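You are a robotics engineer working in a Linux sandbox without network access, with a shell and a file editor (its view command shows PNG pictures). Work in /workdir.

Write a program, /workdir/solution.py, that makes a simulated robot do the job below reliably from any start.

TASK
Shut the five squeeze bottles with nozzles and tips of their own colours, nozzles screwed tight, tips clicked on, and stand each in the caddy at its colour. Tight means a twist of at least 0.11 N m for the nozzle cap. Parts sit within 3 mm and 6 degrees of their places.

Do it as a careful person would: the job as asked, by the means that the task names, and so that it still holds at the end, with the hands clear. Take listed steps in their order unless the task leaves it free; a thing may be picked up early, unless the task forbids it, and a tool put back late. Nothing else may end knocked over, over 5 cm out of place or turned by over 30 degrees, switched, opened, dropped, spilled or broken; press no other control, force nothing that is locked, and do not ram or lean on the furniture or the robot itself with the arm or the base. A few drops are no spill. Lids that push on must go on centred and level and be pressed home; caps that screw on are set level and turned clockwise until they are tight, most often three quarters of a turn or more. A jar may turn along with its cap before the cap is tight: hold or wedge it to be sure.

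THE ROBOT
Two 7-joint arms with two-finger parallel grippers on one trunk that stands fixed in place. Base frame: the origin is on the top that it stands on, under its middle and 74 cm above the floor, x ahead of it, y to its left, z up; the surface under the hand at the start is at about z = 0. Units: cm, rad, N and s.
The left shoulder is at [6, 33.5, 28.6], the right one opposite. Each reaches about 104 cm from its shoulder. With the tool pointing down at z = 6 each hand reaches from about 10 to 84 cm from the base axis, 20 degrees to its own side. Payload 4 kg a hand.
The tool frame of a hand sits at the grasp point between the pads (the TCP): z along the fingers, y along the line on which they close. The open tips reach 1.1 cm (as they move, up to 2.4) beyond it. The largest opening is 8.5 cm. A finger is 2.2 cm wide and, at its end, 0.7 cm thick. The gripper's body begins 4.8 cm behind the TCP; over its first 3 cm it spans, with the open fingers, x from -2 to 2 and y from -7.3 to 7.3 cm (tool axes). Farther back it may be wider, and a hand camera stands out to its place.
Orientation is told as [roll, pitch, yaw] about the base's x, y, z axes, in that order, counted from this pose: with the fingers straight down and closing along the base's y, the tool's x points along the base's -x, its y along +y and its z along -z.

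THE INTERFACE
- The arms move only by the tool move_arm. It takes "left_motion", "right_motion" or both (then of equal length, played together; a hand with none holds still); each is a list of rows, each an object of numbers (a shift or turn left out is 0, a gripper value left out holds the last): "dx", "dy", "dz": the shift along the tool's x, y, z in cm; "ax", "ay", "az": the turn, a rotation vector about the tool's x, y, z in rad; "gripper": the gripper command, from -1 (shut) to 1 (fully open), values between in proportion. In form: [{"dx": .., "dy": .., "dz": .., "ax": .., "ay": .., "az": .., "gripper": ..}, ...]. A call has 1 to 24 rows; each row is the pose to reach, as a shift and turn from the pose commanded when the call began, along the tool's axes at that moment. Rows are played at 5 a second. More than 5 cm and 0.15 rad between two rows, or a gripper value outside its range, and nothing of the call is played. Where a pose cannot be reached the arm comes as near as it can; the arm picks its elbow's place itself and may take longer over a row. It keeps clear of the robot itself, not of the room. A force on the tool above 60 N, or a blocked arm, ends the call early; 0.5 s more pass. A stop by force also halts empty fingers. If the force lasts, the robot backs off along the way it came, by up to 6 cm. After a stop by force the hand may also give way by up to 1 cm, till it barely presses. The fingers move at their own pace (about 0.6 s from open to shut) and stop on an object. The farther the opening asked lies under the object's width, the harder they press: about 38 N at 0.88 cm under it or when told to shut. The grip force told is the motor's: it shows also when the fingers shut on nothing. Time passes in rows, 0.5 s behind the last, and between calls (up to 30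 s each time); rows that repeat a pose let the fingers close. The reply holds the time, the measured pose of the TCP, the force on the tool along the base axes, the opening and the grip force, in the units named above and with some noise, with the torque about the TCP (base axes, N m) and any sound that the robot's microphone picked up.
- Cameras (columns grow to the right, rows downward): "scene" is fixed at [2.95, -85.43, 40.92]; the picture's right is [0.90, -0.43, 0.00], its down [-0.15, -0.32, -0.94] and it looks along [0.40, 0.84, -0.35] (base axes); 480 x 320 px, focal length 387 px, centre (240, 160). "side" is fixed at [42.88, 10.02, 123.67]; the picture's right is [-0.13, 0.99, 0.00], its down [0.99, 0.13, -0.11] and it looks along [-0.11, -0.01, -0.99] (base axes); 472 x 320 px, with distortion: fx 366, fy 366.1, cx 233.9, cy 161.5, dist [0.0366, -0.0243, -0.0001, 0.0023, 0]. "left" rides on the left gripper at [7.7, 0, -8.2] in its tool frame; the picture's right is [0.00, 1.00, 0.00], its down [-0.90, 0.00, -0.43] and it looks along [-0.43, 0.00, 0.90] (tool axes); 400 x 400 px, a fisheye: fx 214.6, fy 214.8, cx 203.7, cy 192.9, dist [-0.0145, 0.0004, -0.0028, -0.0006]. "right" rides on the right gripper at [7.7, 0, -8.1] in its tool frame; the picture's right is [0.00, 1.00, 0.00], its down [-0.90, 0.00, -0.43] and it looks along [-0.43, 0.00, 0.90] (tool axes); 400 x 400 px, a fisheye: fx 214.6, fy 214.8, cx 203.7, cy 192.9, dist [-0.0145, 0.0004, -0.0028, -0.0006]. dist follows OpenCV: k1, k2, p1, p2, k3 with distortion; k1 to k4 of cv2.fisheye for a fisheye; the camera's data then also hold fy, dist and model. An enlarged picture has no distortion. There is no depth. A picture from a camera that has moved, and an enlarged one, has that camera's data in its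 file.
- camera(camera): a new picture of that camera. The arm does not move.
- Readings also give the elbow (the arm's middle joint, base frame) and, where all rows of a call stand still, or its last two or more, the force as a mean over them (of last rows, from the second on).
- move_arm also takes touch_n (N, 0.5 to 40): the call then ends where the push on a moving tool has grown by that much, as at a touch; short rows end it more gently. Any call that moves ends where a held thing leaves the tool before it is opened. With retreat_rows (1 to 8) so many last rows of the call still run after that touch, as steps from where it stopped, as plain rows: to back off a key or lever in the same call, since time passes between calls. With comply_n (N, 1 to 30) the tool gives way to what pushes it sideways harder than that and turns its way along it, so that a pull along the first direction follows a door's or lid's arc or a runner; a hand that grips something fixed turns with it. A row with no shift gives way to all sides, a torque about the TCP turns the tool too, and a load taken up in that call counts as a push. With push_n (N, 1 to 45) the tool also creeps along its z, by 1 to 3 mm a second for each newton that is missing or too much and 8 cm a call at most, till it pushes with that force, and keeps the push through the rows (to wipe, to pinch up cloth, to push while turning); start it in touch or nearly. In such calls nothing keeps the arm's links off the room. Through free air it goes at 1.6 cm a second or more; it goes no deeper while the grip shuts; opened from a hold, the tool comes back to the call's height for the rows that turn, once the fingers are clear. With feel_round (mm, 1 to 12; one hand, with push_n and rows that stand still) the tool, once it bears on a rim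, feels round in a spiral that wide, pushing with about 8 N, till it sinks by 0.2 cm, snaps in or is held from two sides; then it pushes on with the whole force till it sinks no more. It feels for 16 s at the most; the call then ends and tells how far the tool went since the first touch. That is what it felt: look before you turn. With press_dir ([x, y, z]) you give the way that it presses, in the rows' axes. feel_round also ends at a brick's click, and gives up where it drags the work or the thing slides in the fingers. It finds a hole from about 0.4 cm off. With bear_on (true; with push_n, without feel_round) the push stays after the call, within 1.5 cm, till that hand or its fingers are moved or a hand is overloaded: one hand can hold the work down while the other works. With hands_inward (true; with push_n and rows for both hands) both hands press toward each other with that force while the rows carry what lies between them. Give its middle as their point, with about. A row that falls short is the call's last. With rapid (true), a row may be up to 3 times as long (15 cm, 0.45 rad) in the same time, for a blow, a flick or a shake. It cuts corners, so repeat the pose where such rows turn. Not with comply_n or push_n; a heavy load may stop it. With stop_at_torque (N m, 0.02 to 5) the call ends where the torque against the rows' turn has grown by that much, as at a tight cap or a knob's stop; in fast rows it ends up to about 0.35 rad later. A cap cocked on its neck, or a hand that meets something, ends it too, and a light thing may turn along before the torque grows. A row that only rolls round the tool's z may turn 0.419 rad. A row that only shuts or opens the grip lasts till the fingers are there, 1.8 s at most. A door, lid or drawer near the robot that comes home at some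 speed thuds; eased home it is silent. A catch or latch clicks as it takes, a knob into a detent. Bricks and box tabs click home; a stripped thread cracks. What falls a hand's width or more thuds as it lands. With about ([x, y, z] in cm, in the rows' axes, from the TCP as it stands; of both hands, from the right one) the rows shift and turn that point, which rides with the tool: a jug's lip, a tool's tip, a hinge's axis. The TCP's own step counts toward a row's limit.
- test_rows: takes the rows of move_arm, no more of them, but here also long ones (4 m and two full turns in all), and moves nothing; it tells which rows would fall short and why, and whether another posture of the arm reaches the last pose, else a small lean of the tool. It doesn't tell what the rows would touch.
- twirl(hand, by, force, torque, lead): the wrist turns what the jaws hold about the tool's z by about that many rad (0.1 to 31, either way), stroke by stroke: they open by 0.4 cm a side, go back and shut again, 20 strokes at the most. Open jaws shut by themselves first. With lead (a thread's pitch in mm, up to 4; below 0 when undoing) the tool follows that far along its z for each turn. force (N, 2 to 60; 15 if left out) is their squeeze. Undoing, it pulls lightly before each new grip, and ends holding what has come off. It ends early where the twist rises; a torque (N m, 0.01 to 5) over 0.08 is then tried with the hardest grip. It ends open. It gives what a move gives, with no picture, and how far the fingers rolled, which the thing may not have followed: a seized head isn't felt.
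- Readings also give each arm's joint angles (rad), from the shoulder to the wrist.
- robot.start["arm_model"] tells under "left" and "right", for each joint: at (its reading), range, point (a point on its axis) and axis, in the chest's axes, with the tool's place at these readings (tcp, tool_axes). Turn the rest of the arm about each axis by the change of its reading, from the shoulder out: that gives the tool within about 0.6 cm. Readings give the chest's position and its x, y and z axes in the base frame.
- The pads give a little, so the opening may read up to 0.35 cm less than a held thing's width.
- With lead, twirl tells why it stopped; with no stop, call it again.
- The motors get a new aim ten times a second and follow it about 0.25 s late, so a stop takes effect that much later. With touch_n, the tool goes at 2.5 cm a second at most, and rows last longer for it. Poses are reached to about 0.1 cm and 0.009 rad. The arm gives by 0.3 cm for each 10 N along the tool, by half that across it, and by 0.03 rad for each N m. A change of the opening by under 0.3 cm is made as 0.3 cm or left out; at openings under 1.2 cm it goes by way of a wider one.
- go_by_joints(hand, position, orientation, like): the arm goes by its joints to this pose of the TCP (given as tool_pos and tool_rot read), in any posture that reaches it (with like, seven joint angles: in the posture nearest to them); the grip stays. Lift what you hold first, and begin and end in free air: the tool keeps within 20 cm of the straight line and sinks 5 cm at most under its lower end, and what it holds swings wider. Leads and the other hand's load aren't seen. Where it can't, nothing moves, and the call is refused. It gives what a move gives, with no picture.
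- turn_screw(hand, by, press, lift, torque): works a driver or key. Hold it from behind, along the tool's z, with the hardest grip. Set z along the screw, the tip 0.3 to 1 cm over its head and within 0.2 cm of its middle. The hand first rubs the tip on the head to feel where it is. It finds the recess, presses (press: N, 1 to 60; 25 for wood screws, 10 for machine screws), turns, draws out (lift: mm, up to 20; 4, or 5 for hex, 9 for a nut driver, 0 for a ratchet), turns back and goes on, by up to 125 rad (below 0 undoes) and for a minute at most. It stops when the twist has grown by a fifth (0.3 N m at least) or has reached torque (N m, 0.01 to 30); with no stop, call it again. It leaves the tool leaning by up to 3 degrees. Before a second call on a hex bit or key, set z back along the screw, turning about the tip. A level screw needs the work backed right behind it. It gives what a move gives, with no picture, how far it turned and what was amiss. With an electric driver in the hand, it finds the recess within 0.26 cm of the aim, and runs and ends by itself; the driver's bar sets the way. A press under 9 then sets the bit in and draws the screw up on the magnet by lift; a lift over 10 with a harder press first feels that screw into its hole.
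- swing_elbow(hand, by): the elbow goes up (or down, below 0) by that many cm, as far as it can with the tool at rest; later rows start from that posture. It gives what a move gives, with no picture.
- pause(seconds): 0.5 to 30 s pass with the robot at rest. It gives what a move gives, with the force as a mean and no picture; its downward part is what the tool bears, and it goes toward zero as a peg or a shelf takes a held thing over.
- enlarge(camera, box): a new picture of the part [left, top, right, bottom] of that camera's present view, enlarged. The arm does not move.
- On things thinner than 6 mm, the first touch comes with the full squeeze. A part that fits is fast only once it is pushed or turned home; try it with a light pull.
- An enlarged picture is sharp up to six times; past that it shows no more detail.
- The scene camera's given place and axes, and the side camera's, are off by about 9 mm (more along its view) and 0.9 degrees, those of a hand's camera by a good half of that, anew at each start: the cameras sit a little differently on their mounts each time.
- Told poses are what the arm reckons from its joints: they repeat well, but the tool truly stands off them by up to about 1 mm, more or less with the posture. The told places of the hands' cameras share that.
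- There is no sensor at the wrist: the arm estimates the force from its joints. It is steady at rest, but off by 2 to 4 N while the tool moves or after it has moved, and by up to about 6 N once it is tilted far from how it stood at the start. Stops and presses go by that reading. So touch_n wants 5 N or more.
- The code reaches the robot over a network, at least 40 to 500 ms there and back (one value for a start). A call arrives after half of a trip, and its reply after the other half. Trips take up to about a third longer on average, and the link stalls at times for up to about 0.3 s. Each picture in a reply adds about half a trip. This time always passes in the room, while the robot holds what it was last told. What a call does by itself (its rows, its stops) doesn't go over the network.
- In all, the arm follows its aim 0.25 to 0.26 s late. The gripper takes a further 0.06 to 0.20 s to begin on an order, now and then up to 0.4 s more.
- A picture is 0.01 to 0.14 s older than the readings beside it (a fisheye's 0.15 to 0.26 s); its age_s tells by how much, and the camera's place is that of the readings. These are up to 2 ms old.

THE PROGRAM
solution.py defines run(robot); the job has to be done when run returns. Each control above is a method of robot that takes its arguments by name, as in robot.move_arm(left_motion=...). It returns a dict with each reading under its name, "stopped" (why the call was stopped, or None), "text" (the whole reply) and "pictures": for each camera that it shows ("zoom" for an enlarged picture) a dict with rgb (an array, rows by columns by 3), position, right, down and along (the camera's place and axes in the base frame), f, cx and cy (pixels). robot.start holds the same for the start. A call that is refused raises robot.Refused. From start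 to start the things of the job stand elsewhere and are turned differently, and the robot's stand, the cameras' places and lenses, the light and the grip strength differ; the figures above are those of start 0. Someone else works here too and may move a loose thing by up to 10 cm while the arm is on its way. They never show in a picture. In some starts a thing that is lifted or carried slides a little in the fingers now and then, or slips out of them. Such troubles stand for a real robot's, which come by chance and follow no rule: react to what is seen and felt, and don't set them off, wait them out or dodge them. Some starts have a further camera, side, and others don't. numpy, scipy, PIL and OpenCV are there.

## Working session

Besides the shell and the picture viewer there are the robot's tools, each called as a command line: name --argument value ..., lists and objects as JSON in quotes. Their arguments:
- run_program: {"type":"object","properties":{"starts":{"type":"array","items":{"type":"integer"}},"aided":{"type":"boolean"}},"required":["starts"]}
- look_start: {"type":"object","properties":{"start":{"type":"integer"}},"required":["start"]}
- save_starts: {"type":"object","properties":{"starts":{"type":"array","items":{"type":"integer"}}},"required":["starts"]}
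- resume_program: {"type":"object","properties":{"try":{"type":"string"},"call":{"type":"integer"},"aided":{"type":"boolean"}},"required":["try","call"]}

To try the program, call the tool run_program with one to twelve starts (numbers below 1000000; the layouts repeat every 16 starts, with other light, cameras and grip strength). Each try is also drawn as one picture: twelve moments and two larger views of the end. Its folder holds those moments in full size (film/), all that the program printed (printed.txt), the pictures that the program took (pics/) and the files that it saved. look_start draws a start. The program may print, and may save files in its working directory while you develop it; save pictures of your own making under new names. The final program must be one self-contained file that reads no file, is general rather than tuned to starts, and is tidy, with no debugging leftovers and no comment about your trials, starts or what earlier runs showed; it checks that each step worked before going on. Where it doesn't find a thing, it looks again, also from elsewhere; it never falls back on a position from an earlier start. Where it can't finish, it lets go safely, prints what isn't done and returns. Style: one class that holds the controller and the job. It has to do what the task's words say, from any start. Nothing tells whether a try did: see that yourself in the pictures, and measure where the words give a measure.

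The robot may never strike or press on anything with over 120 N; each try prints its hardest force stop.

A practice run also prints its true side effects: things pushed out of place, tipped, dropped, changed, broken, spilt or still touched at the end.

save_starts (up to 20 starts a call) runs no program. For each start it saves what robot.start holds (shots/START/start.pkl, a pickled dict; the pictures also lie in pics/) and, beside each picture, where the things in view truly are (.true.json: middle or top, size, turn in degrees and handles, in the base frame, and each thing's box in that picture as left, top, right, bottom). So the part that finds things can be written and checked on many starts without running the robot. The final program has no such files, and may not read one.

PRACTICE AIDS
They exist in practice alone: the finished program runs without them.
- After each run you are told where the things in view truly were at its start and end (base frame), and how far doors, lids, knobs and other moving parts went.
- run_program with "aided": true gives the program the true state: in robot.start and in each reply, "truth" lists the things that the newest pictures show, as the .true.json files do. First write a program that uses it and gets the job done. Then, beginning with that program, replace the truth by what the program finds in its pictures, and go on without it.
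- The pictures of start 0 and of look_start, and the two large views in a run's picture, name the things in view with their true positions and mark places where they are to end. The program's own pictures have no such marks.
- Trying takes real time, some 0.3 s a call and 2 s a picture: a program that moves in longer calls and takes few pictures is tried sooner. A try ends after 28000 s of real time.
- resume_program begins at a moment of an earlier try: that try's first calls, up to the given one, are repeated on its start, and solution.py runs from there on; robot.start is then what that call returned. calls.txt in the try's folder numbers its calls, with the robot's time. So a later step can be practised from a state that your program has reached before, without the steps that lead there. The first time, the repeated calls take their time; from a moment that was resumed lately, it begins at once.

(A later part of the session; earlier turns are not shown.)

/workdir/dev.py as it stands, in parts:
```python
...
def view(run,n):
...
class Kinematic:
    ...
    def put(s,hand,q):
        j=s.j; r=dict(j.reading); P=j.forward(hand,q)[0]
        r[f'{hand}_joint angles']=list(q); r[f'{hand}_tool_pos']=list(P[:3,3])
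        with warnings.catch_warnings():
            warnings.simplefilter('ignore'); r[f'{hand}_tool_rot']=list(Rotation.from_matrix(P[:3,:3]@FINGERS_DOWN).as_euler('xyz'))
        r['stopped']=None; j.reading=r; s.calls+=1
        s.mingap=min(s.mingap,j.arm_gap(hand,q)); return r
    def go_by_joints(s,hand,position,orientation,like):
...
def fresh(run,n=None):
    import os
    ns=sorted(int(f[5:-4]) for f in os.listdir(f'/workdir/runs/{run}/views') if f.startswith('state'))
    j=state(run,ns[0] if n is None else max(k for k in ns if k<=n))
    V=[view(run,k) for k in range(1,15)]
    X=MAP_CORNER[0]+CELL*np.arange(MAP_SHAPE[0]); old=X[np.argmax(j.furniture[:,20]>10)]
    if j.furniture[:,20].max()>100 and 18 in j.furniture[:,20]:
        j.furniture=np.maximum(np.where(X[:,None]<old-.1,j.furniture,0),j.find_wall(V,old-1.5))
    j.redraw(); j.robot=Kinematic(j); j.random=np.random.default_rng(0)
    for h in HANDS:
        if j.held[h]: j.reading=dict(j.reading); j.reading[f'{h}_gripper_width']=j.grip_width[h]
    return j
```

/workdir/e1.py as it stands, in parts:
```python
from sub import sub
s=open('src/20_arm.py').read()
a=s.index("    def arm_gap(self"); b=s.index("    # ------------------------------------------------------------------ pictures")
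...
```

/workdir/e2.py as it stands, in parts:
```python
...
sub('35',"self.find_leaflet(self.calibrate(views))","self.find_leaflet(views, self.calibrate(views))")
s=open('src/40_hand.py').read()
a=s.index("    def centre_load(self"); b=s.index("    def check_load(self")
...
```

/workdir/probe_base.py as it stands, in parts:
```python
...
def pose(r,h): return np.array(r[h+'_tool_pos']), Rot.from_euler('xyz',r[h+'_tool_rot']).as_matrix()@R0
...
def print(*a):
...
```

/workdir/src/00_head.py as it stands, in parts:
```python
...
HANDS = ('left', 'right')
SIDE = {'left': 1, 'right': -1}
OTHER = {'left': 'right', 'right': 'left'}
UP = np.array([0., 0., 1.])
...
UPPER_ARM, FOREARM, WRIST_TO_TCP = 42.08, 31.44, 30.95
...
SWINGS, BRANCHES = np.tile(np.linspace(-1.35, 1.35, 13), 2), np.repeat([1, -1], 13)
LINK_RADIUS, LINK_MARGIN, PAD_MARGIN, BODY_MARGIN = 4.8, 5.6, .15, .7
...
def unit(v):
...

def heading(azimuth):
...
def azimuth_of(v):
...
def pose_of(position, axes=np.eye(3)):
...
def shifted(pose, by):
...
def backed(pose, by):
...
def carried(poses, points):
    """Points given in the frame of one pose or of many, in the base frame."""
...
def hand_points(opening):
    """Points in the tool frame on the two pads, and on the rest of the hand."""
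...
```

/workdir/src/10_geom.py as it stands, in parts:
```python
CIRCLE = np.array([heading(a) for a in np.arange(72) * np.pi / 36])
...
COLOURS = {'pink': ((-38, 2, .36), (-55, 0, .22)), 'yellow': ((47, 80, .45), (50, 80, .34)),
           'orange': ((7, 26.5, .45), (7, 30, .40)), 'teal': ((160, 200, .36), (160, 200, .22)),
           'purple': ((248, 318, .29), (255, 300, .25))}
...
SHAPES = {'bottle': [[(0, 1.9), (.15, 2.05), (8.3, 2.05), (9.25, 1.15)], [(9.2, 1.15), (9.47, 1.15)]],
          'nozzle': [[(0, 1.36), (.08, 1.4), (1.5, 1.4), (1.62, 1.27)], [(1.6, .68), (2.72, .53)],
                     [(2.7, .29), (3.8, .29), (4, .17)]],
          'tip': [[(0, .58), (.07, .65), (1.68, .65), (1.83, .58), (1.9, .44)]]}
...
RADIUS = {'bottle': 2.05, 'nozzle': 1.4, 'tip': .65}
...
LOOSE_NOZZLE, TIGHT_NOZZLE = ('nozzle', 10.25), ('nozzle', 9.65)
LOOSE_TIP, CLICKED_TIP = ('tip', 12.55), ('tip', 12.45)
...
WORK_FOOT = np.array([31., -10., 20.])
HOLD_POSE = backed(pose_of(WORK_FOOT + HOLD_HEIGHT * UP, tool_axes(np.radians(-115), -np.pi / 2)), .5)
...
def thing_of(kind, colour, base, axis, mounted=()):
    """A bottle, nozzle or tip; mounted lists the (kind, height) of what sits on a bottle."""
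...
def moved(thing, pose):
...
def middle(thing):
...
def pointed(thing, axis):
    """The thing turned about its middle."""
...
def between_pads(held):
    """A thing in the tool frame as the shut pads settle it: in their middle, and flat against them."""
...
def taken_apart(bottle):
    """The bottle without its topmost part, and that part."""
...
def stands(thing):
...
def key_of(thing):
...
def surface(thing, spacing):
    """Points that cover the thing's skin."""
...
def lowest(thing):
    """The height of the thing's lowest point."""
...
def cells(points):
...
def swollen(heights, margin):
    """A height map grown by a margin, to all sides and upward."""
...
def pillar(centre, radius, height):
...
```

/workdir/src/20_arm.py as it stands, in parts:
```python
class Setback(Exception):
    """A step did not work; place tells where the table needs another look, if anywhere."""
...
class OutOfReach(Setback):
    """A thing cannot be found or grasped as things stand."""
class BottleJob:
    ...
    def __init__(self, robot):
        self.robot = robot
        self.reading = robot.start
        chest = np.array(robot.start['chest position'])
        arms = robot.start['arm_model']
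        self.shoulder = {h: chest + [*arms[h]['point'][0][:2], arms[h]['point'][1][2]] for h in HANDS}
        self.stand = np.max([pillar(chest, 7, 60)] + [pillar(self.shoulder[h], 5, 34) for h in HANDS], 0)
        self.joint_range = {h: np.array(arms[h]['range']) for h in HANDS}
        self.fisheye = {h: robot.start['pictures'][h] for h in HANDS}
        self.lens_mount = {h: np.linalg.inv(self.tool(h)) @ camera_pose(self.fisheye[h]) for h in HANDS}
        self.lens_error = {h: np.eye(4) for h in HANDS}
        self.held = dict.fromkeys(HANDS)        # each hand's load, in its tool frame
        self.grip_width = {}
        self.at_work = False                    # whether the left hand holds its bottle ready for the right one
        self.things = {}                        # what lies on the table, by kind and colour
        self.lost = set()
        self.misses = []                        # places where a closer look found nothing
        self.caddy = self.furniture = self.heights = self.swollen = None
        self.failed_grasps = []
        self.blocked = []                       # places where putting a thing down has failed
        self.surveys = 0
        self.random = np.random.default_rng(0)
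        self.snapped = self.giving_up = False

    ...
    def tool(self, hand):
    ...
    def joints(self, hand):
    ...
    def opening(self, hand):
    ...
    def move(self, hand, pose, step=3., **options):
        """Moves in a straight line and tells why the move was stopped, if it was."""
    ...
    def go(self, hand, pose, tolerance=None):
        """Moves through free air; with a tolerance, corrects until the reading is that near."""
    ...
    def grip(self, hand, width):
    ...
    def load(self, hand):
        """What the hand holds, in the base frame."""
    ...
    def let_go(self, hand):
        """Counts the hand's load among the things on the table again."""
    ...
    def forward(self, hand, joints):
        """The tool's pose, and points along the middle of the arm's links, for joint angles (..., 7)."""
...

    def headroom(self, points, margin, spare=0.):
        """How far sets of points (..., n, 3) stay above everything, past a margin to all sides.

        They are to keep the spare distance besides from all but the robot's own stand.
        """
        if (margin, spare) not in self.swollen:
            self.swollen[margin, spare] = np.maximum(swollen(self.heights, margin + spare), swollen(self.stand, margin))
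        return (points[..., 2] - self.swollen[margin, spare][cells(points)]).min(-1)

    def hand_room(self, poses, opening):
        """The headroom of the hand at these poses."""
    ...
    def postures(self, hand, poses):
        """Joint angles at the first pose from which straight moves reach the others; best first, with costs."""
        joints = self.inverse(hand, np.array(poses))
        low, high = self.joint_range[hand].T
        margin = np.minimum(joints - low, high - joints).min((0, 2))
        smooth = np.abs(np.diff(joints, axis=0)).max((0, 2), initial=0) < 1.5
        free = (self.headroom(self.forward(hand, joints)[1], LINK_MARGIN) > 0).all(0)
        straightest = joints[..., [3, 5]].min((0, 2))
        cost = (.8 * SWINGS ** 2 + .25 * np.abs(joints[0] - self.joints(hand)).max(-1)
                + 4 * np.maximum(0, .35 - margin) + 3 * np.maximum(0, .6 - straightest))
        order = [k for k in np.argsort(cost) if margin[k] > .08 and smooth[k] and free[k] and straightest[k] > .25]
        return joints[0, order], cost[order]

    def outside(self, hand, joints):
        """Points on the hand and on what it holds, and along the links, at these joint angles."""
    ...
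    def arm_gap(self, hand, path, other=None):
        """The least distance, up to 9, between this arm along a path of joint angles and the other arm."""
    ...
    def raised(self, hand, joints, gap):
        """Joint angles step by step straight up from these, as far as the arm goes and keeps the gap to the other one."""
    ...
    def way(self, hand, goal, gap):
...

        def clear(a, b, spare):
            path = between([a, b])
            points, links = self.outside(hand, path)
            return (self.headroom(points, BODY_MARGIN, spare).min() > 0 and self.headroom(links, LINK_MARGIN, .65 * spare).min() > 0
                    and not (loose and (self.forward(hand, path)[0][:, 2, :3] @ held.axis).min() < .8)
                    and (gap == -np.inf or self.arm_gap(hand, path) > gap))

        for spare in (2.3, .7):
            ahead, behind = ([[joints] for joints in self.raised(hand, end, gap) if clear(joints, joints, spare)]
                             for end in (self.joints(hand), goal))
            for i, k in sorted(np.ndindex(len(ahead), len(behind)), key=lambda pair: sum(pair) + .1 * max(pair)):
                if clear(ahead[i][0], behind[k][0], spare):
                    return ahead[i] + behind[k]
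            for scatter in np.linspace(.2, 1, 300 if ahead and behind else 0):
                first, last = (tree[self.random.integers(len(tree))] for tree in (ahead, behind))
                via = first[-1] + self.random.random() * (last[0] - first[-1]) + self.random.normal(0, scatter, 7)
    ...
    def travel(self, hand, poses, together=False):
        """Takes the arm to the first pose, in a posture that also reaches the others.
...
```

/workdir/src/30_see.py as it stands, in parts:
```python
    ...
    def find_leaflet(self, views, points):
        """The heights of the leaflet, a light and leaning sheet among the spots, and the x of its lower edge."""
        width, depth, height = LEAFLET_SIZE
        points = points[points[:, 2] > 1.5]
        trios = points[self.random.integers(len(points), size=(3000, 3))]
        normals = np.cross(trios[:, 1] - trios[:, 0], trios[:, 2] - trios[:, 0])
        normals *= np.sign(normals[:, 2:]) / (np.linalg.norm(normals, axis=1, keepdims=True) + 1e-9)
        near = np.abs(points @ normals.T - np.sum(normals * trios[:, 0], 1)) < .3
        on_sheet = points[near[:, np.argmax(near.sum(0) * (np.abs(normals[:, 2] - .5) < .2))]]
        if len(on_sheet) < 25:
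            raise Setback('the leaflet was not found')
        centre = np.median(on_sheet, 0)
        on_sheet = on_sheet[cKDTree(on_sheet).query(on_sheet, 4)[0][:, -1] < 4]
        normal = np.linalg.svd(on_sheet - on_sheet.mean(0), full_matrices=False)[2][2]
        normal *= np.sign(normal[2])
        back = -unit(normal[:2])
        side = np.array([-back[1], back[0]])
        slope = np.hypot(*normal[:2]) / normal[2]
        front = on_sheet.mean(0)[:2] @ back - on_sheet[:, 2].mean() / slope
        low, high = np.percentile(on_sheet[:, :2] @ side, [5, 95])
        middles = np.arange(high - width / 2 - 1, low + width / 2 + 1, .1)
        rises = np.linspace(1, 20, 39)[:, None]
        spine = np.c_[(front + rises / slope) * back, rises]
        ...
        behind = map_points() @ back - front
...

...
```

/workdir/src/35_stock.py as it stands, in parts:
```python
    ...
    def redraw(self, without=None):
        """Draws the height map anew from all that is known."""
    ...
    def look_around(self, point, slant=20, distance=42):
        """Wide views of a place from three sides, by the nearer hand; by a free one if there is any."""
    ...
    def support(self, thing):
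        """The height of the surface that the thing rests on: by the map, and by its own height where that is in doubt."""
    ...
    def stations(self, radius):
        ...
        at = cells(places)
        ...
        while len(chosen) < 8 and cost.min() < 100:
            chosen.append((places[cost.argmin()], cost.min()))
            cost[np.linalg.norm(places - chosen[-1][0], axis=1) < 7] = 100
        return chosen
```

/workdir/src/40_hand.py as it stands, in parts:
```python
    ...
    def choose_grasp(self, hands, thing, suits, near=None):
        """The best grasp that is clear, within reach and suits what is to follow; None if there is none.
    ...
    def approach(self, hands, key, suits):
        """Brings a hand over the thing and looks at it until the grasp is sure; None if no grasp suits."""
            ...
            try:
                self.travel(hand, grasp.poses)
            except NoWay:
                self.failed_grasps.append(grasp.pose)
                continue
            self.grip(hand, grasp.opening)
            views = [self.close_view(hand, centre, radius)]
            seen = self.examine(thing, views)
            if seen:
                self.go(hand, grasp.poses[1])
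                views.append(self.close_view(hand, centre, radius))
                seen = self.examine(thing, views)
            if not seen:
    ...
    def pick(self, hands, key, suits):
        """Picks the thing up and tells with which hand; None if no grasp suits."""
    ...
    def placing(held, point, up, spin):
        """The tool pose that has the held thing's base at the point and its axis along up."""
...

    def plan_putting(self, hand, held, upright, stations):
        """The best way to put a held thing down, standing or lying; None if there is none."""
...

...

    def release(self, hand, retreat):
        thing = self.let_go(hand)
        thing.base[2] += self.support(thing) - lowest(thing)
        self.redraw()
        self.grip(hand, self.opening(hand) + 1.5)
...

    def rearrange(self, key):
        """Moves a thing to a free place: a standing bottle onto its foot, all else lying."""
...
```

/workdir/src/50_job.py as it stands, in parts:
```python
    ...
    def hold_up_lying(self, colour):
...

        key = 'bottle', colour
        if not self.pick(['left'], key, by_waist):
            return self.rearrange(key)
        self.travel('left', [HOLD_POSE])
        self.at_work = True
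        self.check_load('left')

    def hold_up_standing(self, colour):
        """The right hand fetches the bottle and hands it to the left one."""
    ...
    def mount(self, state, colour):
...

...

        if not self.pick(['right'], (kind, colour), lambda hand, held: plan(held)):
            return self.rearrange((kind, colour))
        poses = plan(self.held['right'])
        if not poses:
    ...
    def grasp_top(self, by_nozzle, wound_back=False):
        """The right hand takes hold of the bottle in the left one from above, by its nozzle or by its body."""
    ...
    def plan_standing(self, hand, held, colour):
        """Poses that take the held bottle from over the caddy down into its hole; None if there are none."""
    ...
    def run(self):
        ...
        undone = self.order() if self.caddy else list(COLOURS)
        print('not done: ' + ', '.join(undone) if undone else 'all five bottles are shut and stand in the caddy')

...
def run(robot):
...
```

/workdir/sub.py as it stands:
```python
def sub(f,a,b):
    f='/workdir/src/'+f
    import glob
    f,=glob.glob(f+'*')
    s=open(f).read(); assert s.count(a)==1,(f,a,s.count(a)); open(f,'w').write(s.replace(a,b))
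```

View /workdir/v/a.png

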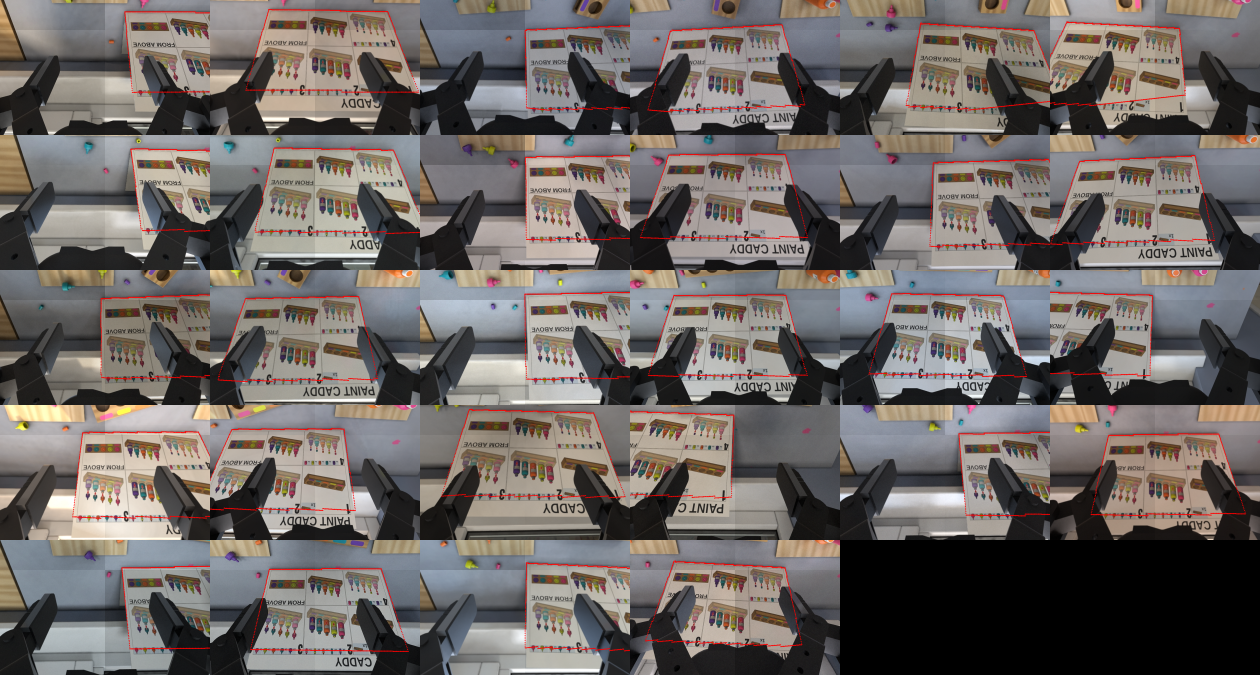

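```bash
cd /workdir; python - <<'E'
from sub import sub
sub('30',"        middles = np.arange(high - width / 2 - 1, low + width / 2 + 1, .1)\n","        middles = (low + high) / 2 + np.linspace(-.5, .5, 150) * max(4, width + 2 - (high - low))\n")
s=open('dev.py').read()
a=s.index("    V=[view(run,k) for k in range(1,15)]\n    X=MAP"); b=s.index("    j.redraw(); j.robot=Kinematic")
s=s[:a]+'''    if os.path.exists(f'/workdir/runs/{run}/room.pkl'):
        j.furniture=np.maximum(np.where((j.furniture==np.float32(.9))|(j.furniture==2),j.furniture,0),pickle.load(open(f'/workdir/runs/{run}/room.pkl','rb')))
'''+s[b:]
open('dev.py','w').write(s)
E
cat > dry.py <<'E'
"""Dry run of the job with perception stubbed: python dry.py RUN [seed]"""
from dev import *
import os, collections
class Dry(BottleJob):
    def close_view(s,*a): return None
    def wide_view(s,*a): return None
    def examine(s,thing,views): return thing
    def check_load(s,hand): pass
    def fit_to_both(s,things,*a): return things
    def sight_hole(s,*a): return True
    def take_stock(s,place): s.look_around(s.caddy.pose[:3,3]+4*UP,25,44)
    def update(s,views): pass
    def look_at_work(s):
        b=s.load('left')
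        return s.load('right') if s.held['right'] else b.mounted and taken_apart(b)[1]
    def close_on(s,hand,*w): s.grip(hand,min(w)); return True
    def feel(s,hand,pose,step=.3):
        s.move(hand,pose,3); s.snapped=s.held['left'] is None and s.opening(hand)<.1; return 0
    def screw_on(s):
        s.grasp_top(True,True); s.grip('right',4.6); s.go('right',backed(s.tool('right'),13)); s.held['left'].mounted=[TIGHT_NOZZLE]
    def press_tip(s,colour):
        key='bottle',colour
        if not s.approach(HANDS,key,lambda hand,held: held.axis[2]<-.99): return s.rearrange(key)
        s.things[key].mounted[-1]=CLICKED_TIP
    def rearrange(s,key): s.notes.append(f'R:{key[0][0]}-{key[1]}'); return super().rearrange(key)
    def make_way(s,*a):
        r=super().make_way(*a); s.count['park' if r else 'NOPARK']+=1; return r
    def way(s,hand,goal,gap):
        t=time.process_time(); r=super().way(hand,goal,gap); s.count['NOWAY' if not r else 'via' if len(r)>2 else 'direct']+=1
        if not r and os.environ.get('V'): print('noway',hand,gap,s.joints(hand),goal,s.tool(hand)[:3,3],s.forward(hand,goal)[0][:3,3],s.tool(OTHER[hand])[:3,3])
        return r
def scatter(j,seed):
    rng=np.random.default_rng(seed); old=j.things; j.things={}; j.lost=set(); j.redraw()
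    for kind in SHAPES:
        for colour in COLOURS:
            for _ in range(9999):
                lo,hi=((3,3),(43,70)) if kind=='bottle' else ((10,-60),(60,22))
                p=np.r_[rng.uniform(lo,hi),0]; up=rng.random()<(.65 if kind=='bottle' else .05)
                axis=(UP if kind=='bottle' or rng.random()<.5 else -UP) if up else heading(rng.uniform(0,7))
                if kind=='nozzle' and not up and rng.random()<.15: axis=unit(axis-.49*UP)
                t=thing_of(kind,colour,p,axis); P=surface(t,.3); H=np.maximum(j.heights,j.stand)
                near=H[cells((P[::3,None]+(1.2 if kind=='bottle' else .7)*CIRCLE[::9]).reshape(-1,3))]; under=H[cells(P)]
                if near.max()<1 and np.ptp(under)==0:
                    t.base[2]+=under[0]-lowest(t); j.things[kind,colour]=t; j.redraw(); break
def dry(run,seed=None):
    j=fresh(run); j.__class__=Dry; j.notes=[]; j.count=collections.Counter(); t=time.process_time()
    if seed is not None: scatter(j,seed)
    for h in HANDS: j.robot.put(h,j.joints(h))
    j.first_look=lambda: None
    import io; out=io.StringIO()
    with contextlib.redirect_stdout(sys.stdout if os.environ.get('V') else out): j.run()
    lines=collections.Counter(out.getvalue().splitlines())
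    print(run,seed,'cpu %.0f gap %.1f'%(time.process_time()-t,j.robot.mingap),dict(j.count),' '.join(j.notes[:12]),'|','; '.join(f'{k} x{n}' if n>1 else k for k,n in lines.items())[:500].replace('all five bottles are shut and stand in the caddy','OK'),flush=True)
    return j
RUNS=[r for r in sorted(os.listdir('runs')) if os.path.exists(f'runs/{r}/room.pkl') and glob.glob(f'runs/{r}/views/state*')]
if __name__=='__main__':
    for a in sys.argv[1:]:
        if a.startswith('s'): dry(RUNS[int(a[1:])%len(RUNS)],int(a[1:]))
        else: dry([r for r in RUNS if r.endswith('start'+a)][0])
E
export OMP_NUM_THREADS=1 OPENBLAS_NUM_THREADS=1; (timeout 550 python dry.py 0 2 3 4 > o1 2>&1 &  timeout 550 python dry.py 9 11 12 6 > o2 2>&1; wait); cat o1 o2
```

```text
Traceback (most recent call last):
  File "/workdir/dry.py", line 59, in <module>
    else: dry([r for r in RUNS if r.endswith('start'+a)][0])
          ~~~^^^^^^^^^^^^^^^^^^^^^^^^^^^^^^^^^^^^^^^^^^^^^^^
  File "/workdir/dry.py", line 51, in dry
    with contextlib.redirect_stdout(sys.stdout if os.environ.get('V') else out): j.run()
                                                                                 ~~~~~^^
  File "<string>", line 1934, in run
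  File "<string>", line 1919, in finish
  File "<string>", line 1882, in advance
  File "<string>", line 1639, in hold_up_standing
  File "<string>", line 648, in travel
  File "<string>", line 619, in follow_way
  File "/workdir/dry.py", line 29, in way
    t=time.process_time(); r=super().way(hand,goal,gap); s.count['NOWAY' if not r else 'via' if len(r)>2 else 'direct']+=1
                             ~~~~~~~~~~~^^^^^^^^^^^^^^^
  File "<string>", line 592, in way
TypeError: can't multiply sequence by non-int of type 'numpy.bool'
Traceback (most recent call last):
  File "/workdir/dry.py", line 59, in <module>
    else: dry([r for r in RUNS if r.endswith('start'+a)][0])
          ~~~^^^^^^^^^^^^^^^^^^^^^^^^^^^^^^^^^^^^^^^^^^^^^^^
  File "/workdir/dry.py", line 51, in dry
    with contextlib.redirect_stdout(sys.stdout if os.environ.get('V') else out): j.run()
                                                                                 ~~~~~^^
  File "<string>", line 1934, in run
  File "<string>", line 1919, in finish
  File "<string>", line 1882, in advance
  File "<string>", line 1639, in hold_up_standing
  File "<string>", line 648, in travel
  File "<string>", line 619, in follow_way
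  File "/workdir/dry.py", line 29, in way
    t=time.process_time(); r=super().way(hand,goal,gap); s.count['NOWAY' if not r else 'via' if len(r)>2 else 'direct']+=1
                             ~~~~~~~~~~~^^^^^^^^^^^^^^^
  File "<string>", line 592, in way
TypeError: can't multiply sequence by non-int of type 'numpy.bool'
```

```bash
cd /workdir; python - <<'E'
from sub import sub
sub('20','''                ahead += [first + [via]] * reached
                behind += [[via] + last] * leads_on
''','''                if reached:
                    ahead.append(first + [via])
                if leads_on:
                    behind.append([via] + last)
''')
E
export OMP_NUM_THREADS=1 OPENBLAS_NUM_THREADS=1; (timeout 550 python dry.py 0 2 3 4 > o1 2>&1 &  timeout 550 python dry.py 9 11 12 6 > o2 2>&1; wait); cat o1 o2
```

```text
029_start0 None cpu 27 gap 0.0 {'direct': 134, 'park': 22, 'via': 1} R:t-teal R:b-pink R:t-pink R:t-yellow | OK
029_start2 None cpu 26 gap 0.0 {'direct': 135, 'park': 25, 'via': 2} R:b-pink R:t-pink R:b-yellow | OK
029_start3 None cpu 31 gap 0.0 {'direct': 152, 'park': 26, 'via': 1} R:t-teal R:b-orange R:b-purple R:b-pink R:n-yellow R:t-yellow | OK
029_start4 None cpu 27 gap 0.0 {'direct': 127, 'park': 20} R:t-yellow R:b-teal R:t-teal R:b-purple | OK
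029_start9 None cpu 27 gap 0.0 {'direct': 125, 'park': 24, 'via': 3} R:t-orange R:t-purple R:b-pink R:b-yellow | OK
029_start11 None cpu 26 gap 0.0 {'direct': 130, 'park': 22} R:t-orange R:b-teal R:b-purple | OK
029_start12 None cpu 25 gap 0.0 {'direct': 128, 'park': 21, 'via': 1} R:n-teal R:b-pink | OK
029_start6 None cpu 28 gap 0.0 {'direct': 136, 'park': 23, 'via': 2} R:n-teal R:b-pink R:t-pink R:b-yellow | OK
```

```bash
cd /workdir; python - <<'E'
s=open('dev.py').read()
s=s.replace("        s.mingap=min(s.mingap,j.arm_gap(hand,q)); return r","        if max(np.linalg.norm(j.tool(h)[:3,3]-WORK_FOOT-8*UP) for h in HANDS)>14: s.mingap=min(s.mingap,j.arm_gap(hand,q))\n        return r")
open('dev.py','w').write(s)
E
export OMP_NUM_THREADS=1 OPENBLAS_NUM_THREADS=1; (timeout 570 python dry.py 1 5 7 s{1..12} > o1 2>&1 &  timeout 570 python dry.py 8 10 13 s{13..24} > o2 2>&1; wait); cat o1 o2 | sed "s/'//g; s/_start/_/" | cut -c1-420
```

```text
023_1 None cpu 25 gap 2.3 {direct: 124, park: 21, via: 1} R:t-purple R:b-pink | OK
028_5 None cpu 65 gap 2.4 {direct: 181, park: 22, via: 1} R:t-teal R:n-orange R:t-orange R:t-orange R:t-orange R:t-orange R:t-orange R:t-orange R:t-orange R:t-orange R:t-orange R:t-orange | OK
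028_7 None cpu 24 gap 2.2 {NOWAY: 4, direct: 127, park: 17, via: 1} R:t-teal R:b-yellow R:b-yellow | OK
028_10 1 cpu 25 gap 2.4 {direct: 133, park: 22, via: 1} R:b-orange R:b-yellow R:b-pink | OK
028_8 None cpu 25 gap 2.2 {direct: 122, park: 17, via: 1} R:t-orange R:t-pink | OK
028_10 None cpu 26 gap 2.2 {direct: 139, park: 25} R:t-teal R:b-pink R:t-pink | OK
028_13 None cpu 25 gap 2.4 {direct: 130, park: 23} R:n-orange R:b-yellow | OK
029_9 13 cpu 34 gap 2.4 {direct: 249, park: 31, via: 4} R:t-purple R:b-orange R:t-orange R:b-teal R:n-teal R:t-teal R:b-yellow R:n-yellow R:t-purple R:t-purple | purple: the purple tip cannot be grasped x3; not done: purple
023_1 14 cpu 27 gap 2.2 {direct: 135, park: 23, via: 1} R:b-orange R:b-purple R:t-purple R:b-pink | OK
028_10 15 cpu 28 gap 2.4 {direct: 140, park: 24} R:n-purple R:t-yellow R:b-pink R:b-teal | OK
028_13 16 cpu 27 gap 2.4 {direct: 131, park: 21, via: 1} R:n-pink R:b-yellow R:n-yellow R:t-yellow | OK
028_5 17 cpu 111 gap 2.2 {direct: 223, park: 21, via: 6, NOWAY: 2} R:n-purple R:t-purple R:b-orange R:n-orange R:b-teal R:t-teal R:b-yellow R:b-yellow R:b-yellow R:b-yellow R:b-yellow R:b-yellow | not done: yellow
028_7 18 cpu 32 gap 2.4 {direct: 148, park: 23, via: 6} R:n-orange R:b-pink R:n-pink R:t-pink R:b-purple R:b-yellow R:n-yellow R:b-teal | OK
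028_8 19 cpu 27 gap 2.4 {direct: 129, park: 22, via: 5} R:b-pink R:b-orange R:n-orange R:b-yellow | OK
029_0 20 cpu 23 gap 2.2 {direct: 126, park: 22, via: 6} R:b-teal R:b-purple R:t-purple | OK
029_11 21 cpu 23 gap 2.2 {NOWAY: 1, direct: 131, park: 22, via: 1} R:b-yellow R:n-yellow R:t-pink | OK
029_12 22 cpu 22 gap 2.2 {direct: 126, park: 18} R:n-yellow R:b-purple R:t-purple | OK
029_2 23 cpu 26 gap 2.4 {direct: 140, park: 24, via: 2} R:b-pink R:n-pink R:b-teal R:n-teal R:b-yellow | OK
029_3 24 cpu 23 gap 2.2 {direct: 132, park: 24, via: 1} R:b-purple R:b-teal | OK
```

```bash
cd /workdir; cat >> dry.py <<'E'
E
python - <<'E'
s=open('dry.py').read()
s=s.replace("    def rearrange(s,key): s.notes.append(f'R:{key[0][0]}-{key[1]}'); return super().rearrange(key)",
"""    def rearrange(s,key):
        s.notes.append(f'R:{key[0][0]}-{key[1]}')
        if os.environ.get('V'): print('rearrange',key,s.things[key].base,s.things[key].axis,'at work',s.at_work,flush=True)
        if s.notes.count(s.notes[-1])==4: pickle.dump({k:v for k,v in vars(s).items() if k not in ('robot','first_look','swollen')},open('stuck.pkl','wb'))
        return super().rearrange(key)""")
open('dry.py','w').write(s)
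E
export OMP_NUM_THREADS=1 OPENBLAS_NUM_THREADS=1; (V=1 timeout 100 python -u dry.py s2 > o1 2>&1 &  (V=1 timeout 45 python -u dry.py 5; V=1 timeout 55 python -u dry.py s17) > o2 2>&1; wait); (head -12 o1; echo; head -7 o2; grep -A5 -m1 "bottle', 'yellow" o2) | sed -E "s/'//g; s/ +/ /g" | cut -c1-250
```

```text
rearrange (bottle, purple) [36.97 46.18 0.9 ] [0. 0. 1.] at work False
rearrange (tip, purple) [ 10.34 -47.87 0.65] [-1. 0.06 0. ] at work True
rearrange (bottle, teal) [ 7.18 16.53 2.05] [ 0.05 -1. 0. ] at work False
rearrange (nozzle, teal) [ 14.97 -23.05 1.4 ] [-0.36 -0.93 0. ] at work True
rearrange (tip, teal) [ 12.45 -28.05 0.65] [-0.87 -0.5 0. ] at work True
noway right -inf [ 0.29 0.76 -0.36 2.36 0.2 0.86 2.81] [-0.04 0.85 -0.68 2.06 0.07 1.06 2.46] [ 12.25 -28.17 6.67] [ 19.72 -17. 8.67] [44. 32. 32.]
noway right -inf [ 0.29 0.76 -0.36 2.36 0.2 0.86 2.81] [ 0.15 0.76 -0.39 2.06 -0.12 1.06 2.7 ] [ 12.25 -28.17 6.67] [ 19.72 -17. 8.67] [44. 32. 32.]
noway right -inf [ 0.29 0.76 -0.36 2.36 0.2 0.86 2.81] [-0.18 0.96 -0.93 2.06 0.25 1.09 2.22] [ 12.25 -28.17 6.67] [ 19.72 -17. 8.67] [44. 32. 32.]
noway right -inf [ 0.29 0.76 -0.36 2.36 0.2 0.86 2.81] [-0.28 1.1 -1.13 2.06 0.42 1.16 1.99] [ 12.25 -28.17 6.67] [ 19.72 -17. 8.67] [44. 32. 32.]
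teal: the right arm finds no way
noway right -inf [ 0.29 0.76 -0.36 2.36 0.2 0.86 2.81] [ 0.75 0.94 -0.47 1.57 0.09 1.44 2.68] [ 12.25 -28.17 6.67] [17.51 -3.49 8.67] [44. 32. 32.]
noway right -inf [ 0.29 0.76 -0.36 2.36 0.2 0.86 2.81] [ 0.62 1.02 -0.73 1.57 0.25 1.47 2.51] [ 12.25 -28.17 6.67] [17.51 -3.49 8.67] [44. 32. 32.]

rearrange (tip, teal) [ 19.67 -34.62 1.55] [-0.07 1. 0. ] at work True
rearrange (nozzle, orange) [ 28.33 -42.19 2.3 ] [-0.12 0.99 0. ] at work True
rearrange (tip, orange) [ 18.71 -44.8 1.55] [0.04 1. 0. ] at work True
rearrange (tip, orange) [ 21.88 -15.36 0.65] [-0.92 0.38 0. ] at work True
rearrange (tip, orange) [ 21.88 -15.36 0.65] [-0.92 0.38 0. ] at work True
rearrange (tip, orange) [ 21.88 -15.36 0.65] [-0.92 0.38 0. ] at work True
rearrange (tip, orange) [ 21.88 -15.36 0.65] [-0.92 0.38 0. ] at work True
rearrange (bottle, yellow) [20.13 43.96 2.05] [0.99 0.11 0. ] at work False
rearrange (bottle, yellow) [24.75 25.76 2.95] [ 0.92 -0.38 0. ] at work False
rearrange (bottle, yellow) [24.75 25.76 2.95] [ 0.92 -0.38 -0. ] at work False
rearrange (bottle, yellow) [24.75 25.76 2.95] [ 0.92 -0.38 -0. ] at work False
rearrange (bottle, yellow) [24.75 25.76 2.95] [ 0.92 -0.38 -0. ] at work False
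rearrange (bottle, yellow) [24.75 25.76 2.95] [ 0.92 -0.38 -0. ] at work False
```

```bash
cd /workdir; cat > e3.py <<'E'
from sub import sub
s=open('src/40_hand.py').read()
a=s.index("    def plan_putting(self"); b=s.index("    def release(self")
new='''    def puttings(self, hand, held, upright, stations):
        """The ways to put a held thing down, standing or lying, at each station in turn; the easiest first."""
        width = self.grip_width[hand] if self.held[hand] else 2 * RADIUS[held.kind]
        if upright:
            rest = held
        else:
            up = unit(held.axis * held.axis[2] - UP + [1e-6, 0, 0])
            rest = Record(axis=up, base=middle(held) - RADIUS[held.kind] * up)
        for place in stations:
            plans = []
            for spin in np.arange(16) * np.pi / 8:
                pose = self.placing(rest, place, UP, spin)
                drop = max(0, place[2] + .2 - carried(pose, hand_points(width)[0])[:, 2].min())
                poses = [shifted(pose, (drop + 6) * UP), shifted(pose, drop * UP), backed(shifted(pose, drop * UP), 9)]
                if drop < 1.5 and self.hand_room(np.array(poses + [backed(poses[1], 4)]), width + 1.8).min() > 0:
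                    plans += [Record(poses=poses, cost=cost, place=place, drop=drop, result=moved(held, pose))
                              for cost in self.postures(hand, poses)[1][:1]]
            yield from sorted(plans, key=lambda plan: plan.cost)[:6]

    def stations_for(self, thing, upright):
        return self.stations({'bottle': 3 if upright else 7, 'nozzle': 3.5, 'tip': 2.5}[thing.kind])

    def put_down(self, hand, upright=None, handy=bool):
        """Puts the hand's load on a free place, if possible so that it is handy there.

        Unless told, a bottle that is held from above is to stand, and all else is to lie.
        """
        held = self.held[hand]
        stays_up = held.kind == 'bottle' and held.axis[2] < -.6
        for upright in (stays_up, not stays_up) if upright is None else (upright,):
            plans = list(self.puttings(hand, held, upright, self.stations_for(held, upright)))
            if plans:
                break
        else:
            raise Setback('there is no place to put it down')
        plans.sort(key=lambda plan: plan.cost > 3)
        plan = next((plan for plan in plans if handy(plan.result)), plans[self.random.integers(len(plans))])
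        self.blocked.append(plan.place)
        self.travel(hand, plan.poses)
        self.check_load(hand)
        plan = min(self.puttings(hand, self.held[hand], upright, [plan.place]), default=plan,
                   key=lambda other: np.linalg.norm(other.poses[0] - plan.poses[0]))
        self.travel(hand, plan.poses)
        depth = .15 if plan.drop else 1.2
        if (self.feel(hand, shifted(plan.poses[1], .8 * UP), .5) > .5
                or self.feel(hand, shifted(plan.poses[1], -depth * UP), .12) > depth + .7):
            self.go(hand, plan.poses[0])
            raise Setback('the place was not free', plan.place)
        self.blocked.pop()
        self.release(hand, 9)

'''
s=s[:a]+new+s[b:]
a=s.index("    def rearrange(self")
s=s[:a]+'''    def rearrange(self, hands, key, suits):
        """Moves a thing to a free place where these hands find a grasp that suits; a standing bottle stays standing if it can."""
        thing = self.things[key]
        for upright in (True, False) if thing.kind == 'bottle' and stands(thing) else (False,):
            stations = self.stations_for(thing, upright)
            hand = self.pick([hand for hand in HANDS if not self.held[hand]], key,
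                             lambda hand, held: any(self.puttings(hand, between_pads(held), upright, stations)))
            if hand:
                return self.put_down(hand, upright, lambda result: self.choose_grasp(hands, result, suits))
        raise OutOfReach(f'the {key[1]} {key[0]} cannot be grasped')

    def fetch(self, hands, key, suits):
        """Picks the thing up and tells with which hand; where no grasp suits, only rearranges it."""
        return self.pick(hands, key, suits) or self.rearrange(hands, key, suits)
'''
open('src/40_hand.py','w').write(s)
sub('35',"            chosen.append((places[cost.argmin()], cost.min()))\n            cost[np.linalg.norm(places - chosen[-1][0], axis=1) < 7] = 100",
"            chosen.append(places[cost.argmin()])\n            cost[np.linalg.norm(places - chosen[-1], axis=1) < 7] = 100")
sub('50','''        key = 'bottle', colour
        if not self.pick(['left'], key, by_waist):
            return self.rearrange(key)
        self.travel('left', [HOLD_POSE])
        self.at_work = True
        self.check_load('left')
''','''        if self.fetch(['left'], ('bottle', colour), by_waist):
            self.travel('left', [HOLD_POSE])
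            self.at_work = True
            self.check_load('left')
''')
sub('50','''        key = 'bottle', colour
        if not self.pick(['right'], key, handover):
            return self.rearrange(key)
''','''        if not self.fetch(['right'], ('bottle', colour), handover):
            return
''')
sub('50','''        if not self.pick(['right'], (kind, colour), lambda hand, held: plan(held)):
            return self.rearrange((kind, colour))
''','''        if not self.fetch(['right'], (kind, colour), lambda hand, held: plan(held)):
            return
''')
sub('50','''        key = 'bottle', colour
        grasp = self.approach(HANDS, key, lambda hand, held: held.axis[2] < -.99)
        if not grasp:
            return self.rearrange(key)
        hand, bottle = grasp.hand, self.things[key]
        if LOOSE_TIP not in bottle.mounted:
            return None
''','''        def straight_down(hand, held):
            return held.axis[2] < -.99

        key = 'bottle', colour
        grasp = self.approach(HANDS, key, straight_down) or self.rearrange(HANDS, key, straight_down)
        if not grasp or LOOSE_TIP not in self.things[key].mounted:
            return
        hand, bottle = grasp.hand, self.things[key]
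''')
sub('50','''        key = 'bottle', colour
        hand = self.pick(HANDS, key, lambda hand, held: held.axis[2] < -.6 and self.plan_standing(hand, held, colour))
        if not hand:
            return self.rearrange(key)
''','''        hand = self.fetch(HANDS, ('bottle', colour), lambda hand, held: held.axis[2] < -.6 and self.plan_standing(hand, held, colour))
        if not hand:
            return
''')
s=open('dry.py').read()
s=s.replace("def rearrange(s,key):","def rearrange(s,hands,key,suits):").replace("super().rearrange(key)","super().rearrange(hands,key,suits)")
s=s.replace("        if not s.approach(HANDS,key,lambda hand,held: held.axis[2]<-.99): return s.rearrange(key)","        f=lambda hand,held: held.axis[2]<-.99\n        if not s.approach(HANDS,key,f): return s.rearrange(HANDS,key,f)")
s=s.replace("        if not r and os.environ.get('V'): print(","        if not r and os.environ.get('V'): print([[(round(s.headroom(s.outside(hand,q)[0],BODY_MARGIN,.7),1),round(s.headroom(s.outside(hand,q)[1],LINK_MARGIN,.45),1)) for q in s.raised(hand,e,gap)] for e in (s.joints(hand),goal)],")
open('dry.py','w').write(s)
E
python e3.py; export OMP_NUM_THREADS=1 OPENBLAS_NUM_THREADS=1; (V=1 timeout 50 python -u dry.py s2 2>&1 | grep -m2 noway > o1  &  (V=1 timeout 95 python -u dry.py 7 s17 s13 | grep -vE "^rearr.*bottle" | awk '!s[substr($0,1,60)]++') > o2 2>&1; wait); cat o1 o2 | sed -E "s/'//g; s/ +/ /g; s/np.float64//g" | cut -c1-350
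```

```text
[[((-29.3), (10.3)), ((-24.3), (15.3)), ((-19.3), (8.7)), ((-14.3), (9.7)), ((-9.3), (10.3)), ((-4.3), (10.5))], [((4.6), (13.2)), ((9.6), (18.2)), ((14.6), (23.2))]] noway right -inf [ 0.29 0.76 -0.36 2.36 0.2 0.86 2.81] [ 0.77 1.12 -0.89 1.48 0.72 1.77 2.84] [ 12.25 -28.17 6.67] [24. -3.28 8.67] [44. 32. 32.]
[[((-29.3), (10.3)), ((-24.3), (15.3)), ((-19.3), (8.7)), ((-14.3), (9.7)), ((-9.3), (10.3)), ((-4.3), (10.5))], [((4.6), (13.2)), ((9.6), (18.2)), ((14.6), (23.2))]] noway right -inf [ 0.29 0.76 -0.36 2.36 0.2 0.86 2.81] [-2.37 -1.12 2.25 1.48 0.72 1.77 2.84] [ 12.25 -28.17 6.67] [24. -3.28 8.67] [44. 32. 32.]
[[((27.2), (10.3)), ((32.2), (10.2)), ((37.2), (10.4)), ((42.2), (10.4)), ((47.2), (10.3))], [((-36.0), (10.4)), ((-31.0), (10.7)), ((-26.0), (10.8)), ((-21.0), (10.9)), ((-16.0), (10.9)), ((-11.0), (10.9)), ((-6.0), (10.7))]] noway right -inf [-0.05 0.27 0.63 1.63 -0.16 1.3 -2.43] [ 1.15 0.26 -0.23 1.91 0.07 0.98 -2.2 ] [ 40.22 -53.23 29.66] [14.3
rearrange (tip, teal) [ 16.85 -37.49 0.65] [ 0.29 -0.96 0. ] at work True
all five bottles are shut and stand in the caddy
028_start7 None cpu 23 gap 2.2 {NOWAY: 4, direct: 123, park: 17, via: 1} R:t-teal R:b-yellow | 
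rearrange (nozzle, purple) [ 41.58 -17.38 1.4 ] [0.18 0.98 0. ] at work True
rearrange (tip, purple) [ 10.48 -26.62 0.65] [-0.9 0.43 0. ] at work True
rearrange (nozzle, orange) [ 11.1 -41.31 1.93] [-0.15 0.88 -0.44] at work True
[[((2.6), (10.3)), ((7.6), (15.3)), ((12.6), (20.3)), ((17.6), (9.3)), ((22.6), (9.9)), ((27.6), (10.1)), ((32.6), (10.2))], [((4.6), (7.9)), ((9.6), (12.9)), ((14.6), (17.9)), ((19.6), (-25.1)), ((24.6), (-23.3)), ((29.6), (-18.9)), ((34.6), (-14.5))]] noway right -inf [-1.61 0.78 -0.45 2.32 0.18 0.88 2.73] [ 2.27 1.26 0.78 1.69 1.05 0.6 -2.55] [ 
orange: the right arm finds no way
orange: there is no place to put it down
```

```bash
cd /workdir; cat > e4.py <<'E'
from sub import sub
sub('20',"pillar(chest, 7, 60)] + [pillar(self.shoulder[h], 5, 34)","pillar(chest, 6.6, 60)] + [pillar(self.shoulder[h], 4.6, 34)")
sub('20','''    def headroom(self, points, margin, spare=0.):
        """How far sets of points (..., n, 3) stay above everything, past a margin to all sides.

        They are to keep the spare distance besides from all but the robot's own stand.
        """
        if (margin, spare) not in self.swollen:
            self.swollen[margin, spare] = np.maximum(swollen(self.heights, margin + spare), swollen(self.stand, margin))
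        return (points[..., 2] - self.swollen[margin, spare][cells(points)]).min(-1)
''','''    def headroom(self, points, margin, stand_margin=None):
        """How far sets of points (..., n, 3) stay above everything, past a margin to all sides; the robot's stand has its own."""
        margins = margin, margin + .4 if stand_margin is None else stand_margin
        if margins not in self.swollen:
            self.swollen[margins] = np.maximum(swollen(self.heights, margins[0]), swollen(self.stand, margins[1]))
        return (points[..., 2] - self.swollen[margins][cells(points)]).min(-1)
''')
sub('20',"self.headroom(points, BODY_MARGIN, spare).min() > 0 and self.headroom(links, LINK_MARGIN, .65 * spare).min() > 0\n",
"self.headroom(points, margin, .1).min() > 0 and self.headroom(links, LINK_RADIUS + margin, LINK_RADIUS + .3).min() > 0\n")
s=open('src/20_arm.py').read()
s=s.replace("def clear(a, b, spare)","def clear(a, b, margin)").replace("for spare in (2.3, .7):","for margin in (3., 1.2):").replace(", spare)",", margin)")
open('src/20_arm.py','w').write(s)
sub('20','''        free = (self.headroom(self.forward(hand, joints)[1], LINK_MARGIN) > 0).all(0)
        straightest = joints[..., [3, 5]].min((0, 2))
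        cost = (.8 * SWINGS ** 2 + .25 * np.abs(joints[0] - self.joints(hand)).max(-1)
''','''        free = (self.headroom(self.forward(hand, joints)[1], LINK_MARGIN) > 0).all(0)
        straightest = joints[..., [3, 5]].min((0, 2))
        wrist = backed(poses[0], WRIST_TO_TCP)[:3, 3]
        round_mast = max(0, min(18 - wrist[0], 18 - SIDE[hand] * wrist[1]))
        cost = (.8 * SWINGS ** 2 + .25 * np.abs(joints[0] - self.joints(hand)).max(-1) + .2 * round_mast
''')
sub('40','''            try:
                self.travel(hand, grasp.poses)
            except NoWay:
                self.failed_grasps.append(grasp.pose)
                continue
            self.grip(hand, grasp.opening)
''','''            self.grip(hand, grasp.opening)
            try:
                self.travel(hand, grasp.poses)
            except NoWay:
                self.failed_grasps.append(grasp.pose)
                continue
''')
sub('40','''        """The ways to put a held thing down, standing or lying, at each station in turn; the easiest first."""
        width = self.grip_width[hand] if self.held[hand] else 2 * RADIUS[held.kind]
        if upright:
            rest = held
        else:
            up = unit(held.axis * held.axis[2] - UP + [1e-6, 0, 0])
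            rest = Record(axis=up, base=middle(held) - RADIUS[held.kind] * up)
        for place in stations:
            plans = []
            for spin in np.arange(16) * np.pi / 8:
                pose = self.placing(rest, place, UP, spin)
''','''        """The ways to put a held thing down, standing or lying, at each station in turn; the easiest first.

        A small part may also be set down aslant, to tip over flat.
        """
        width = self.grip_width[hand] if self.held[hand] else 2 * RADIUS[held.kind]
        flat = unit(held.axis * held.axis[2] - UP + [1e-6, 0, 0])
        ups = [held.axis] if upright else [flat] + [unit(flat - UP)] * int(held.kind != 'bottle' and flat[2] > -.8)
        rests = [Record(axis=up, base=middle(held) + up * ((surface(held, .3) - middle(held)) @ up).min()) for up in ups]
        for place in stations:
            plans = []
            for (rank, rest), spin in itertools.product(enumerate(rests), np.arange(16) * np.pi / 8):
                pose = self.placing(rest, place, UP, spin)
''')
sub('40',"Record(poses=poses, cost=cost, place=place, drop=drop, result=moved(held, pose))","Record(poses=poses, cost=cost + rank, place=place, drop=drop, result=self.at_rest(moved(held, pose)))")
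sub('40','''    def release(self, hand, retreat):
        thing = self.let_go(hand)
        thing.base[2] += self.support(thing) - lowest(thing)
''','''    def at_rest(self, thing):
        """The thing as it comes to stand or lie when it is let go just over its support."""
        rested = pointed(thing, UP * np.sign(thing.axis[2]) if stands(thing) else heading(azimuth_of(thing.axis)))
        return moved(rested, pose_of((self.support(thing) - lowest(rested)) * UP))

    def release(self, hand, retreat):
        thing = self.let_go(hand)
        self.things[key_of(thing)] = self.at_rest(thing)
''')
s=open('dry.py').read()
s=s.replace("BODY_MARGIN,.7)","1.2,.1)").replace("LINK_MARGIN,.45)","6,5.1)")
open('dry.py','w').write(s)
E
python e4.py; export OMP_NUM_THREADS=1 OPENBLAS_NUM_THREADS=1; (timeout 570 python dry.py 5 7 s17 s{2..12} > o1 2>&1 &  timeout 570 python dry.py s13 s{25..38} > o2 2>&1; wait); cat o1 o2 | sed "s/'//g; s/_start/_/; s/direct: [0-9]*, //; s/R://g" | cut -c1-420
```

```text
028_5 None cpu 200 gap 2.4 {park: 22, via: 3} t-teal n-orange n-orange n-orange n-orange n-orange n-orange n-orange n-orange n-orange n-orange n-orange | pink: the pink tip cannot be grasped x3; not done: pink
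028_7 None cpu 30 gap 2.2 {park: 25, via: 4} t-teal t-orange b-yellow t-teal t-orange t-teal t-orange | teal: the teal tip cannot be grasped x3; orange: the orange tip cannot be grasped x3; not done: teal, orange
028_5 17 cpu 40 gap 2.2 {park: 26, via: 4} t-pink n-purple b-orange n-orange t-orange b-teal t-teal b-yellow n-yellow n-purple t-teal t-pink | pink: the pink tip cannot be grasped x3; purple: the purple nozzle cannot be grasped x3; orange: the orange tip cannot be grasped x3; teal: the teal tip cannot be grasped x3; yellow: the yellow nozzle cannot be grasped x3; not done: purple, teal, pink, yellow, orange
028_13 2 cpu 47 gap 2.4 {park: 31, via: 5} b-purple t-purple b-teal n-teal t-teal b-pink t-pink b-yellow t-yellow b-orange t-orange t-pink | purple: the purple tip cannot be grasped x3; teal: the teal tip cannot be grasped x3; pink: the pink tip cannot be grasped x3; yellow: the yellow tip cannot be grasped x3; orange: the orange tip cannot be grasped x3; not done: pink, purple, orange, yellow, teal
029_9 13 cpu 39 gap 2.4 {park: 32, via: 7} t-purple b-orange t-orange b-teal n-teal b-yellow n-yellow b-pink t-pink t-purple n-teal t-orange | purple: the purple tip cannot be grasped x3; orange: the orange tip cannot be grasped x3; teal: the teal nozzle cannot be grasped x3; pink: the pink tip cannot be grasped x3; not done: purple, teal, orange, pink
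029_4 25 cpu 36 gap 2.5 {park: 31, via: 3} t-orange b-teal t-teal b-pink t-pink b-yellow n-yellow t-orange t-teal n-yellow t-pink t-orange | orange: the orange tip cannot be grasped x3; teal: the teal tip cannot be grasped x3; pink: the pink tip cannot be grasped x3; yellow: the yellow nozzle cannot be grasped x3; not done: orange, teal, yellow, pink
029_6 26 cpu 38 gap 2.3 {park: 29, via: 3} b-pink b-purple t-purple b-teal t-teal b-orange t-purple t-teal t-purple t-teal | purple: the purple tip cannot be grasped x3; teal: the teal tip cannot be grasped x3; not done: purple, teal
029_9 27 cpu 39 gap 2.3 {park: 27, via: 4} n-teal b-purple n-purple b-yellow t-yellow b-pink n-pink t-pink n-teal t-pink t-yellow n-teal | teal: the teal nozzle cannot be grasped x3; yellow: the yellow tip cannot be grasped x3; pink: the pink tip cannot be grasped x3; not done: teal, pink, yellow
023_1 28 cpu 298 gap 2.4 {park: 30, via: 5} b-purple t-purple b-orange b-orange b-orange b-orange b-orange b-orange b-orange b-orange b-orange b-orange | purple: the purple tip cannot be grasped x3; yellow: the yellow tip cannot be grasped x3; teal: the teal tip cannot be grasped x3; orange: the orange tip cannot be grasped x2; not done: yellow, purple, teal, orange
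028_10 29 cpu 40 gap 2.4 {park: 27, via: 3} n-pink b-orange b-teal t-teal b-purple t-purple t-teal t-pink t-purple t-teal t-purple t-pink | pink: the pink nozzle cannot be grasped; teal: the teal tip cannot be grasped x3; purple: the purple tip cannot be grasped x3; pink: the pink tip cannot be grasped x2; not done: teal, purple, pink
```

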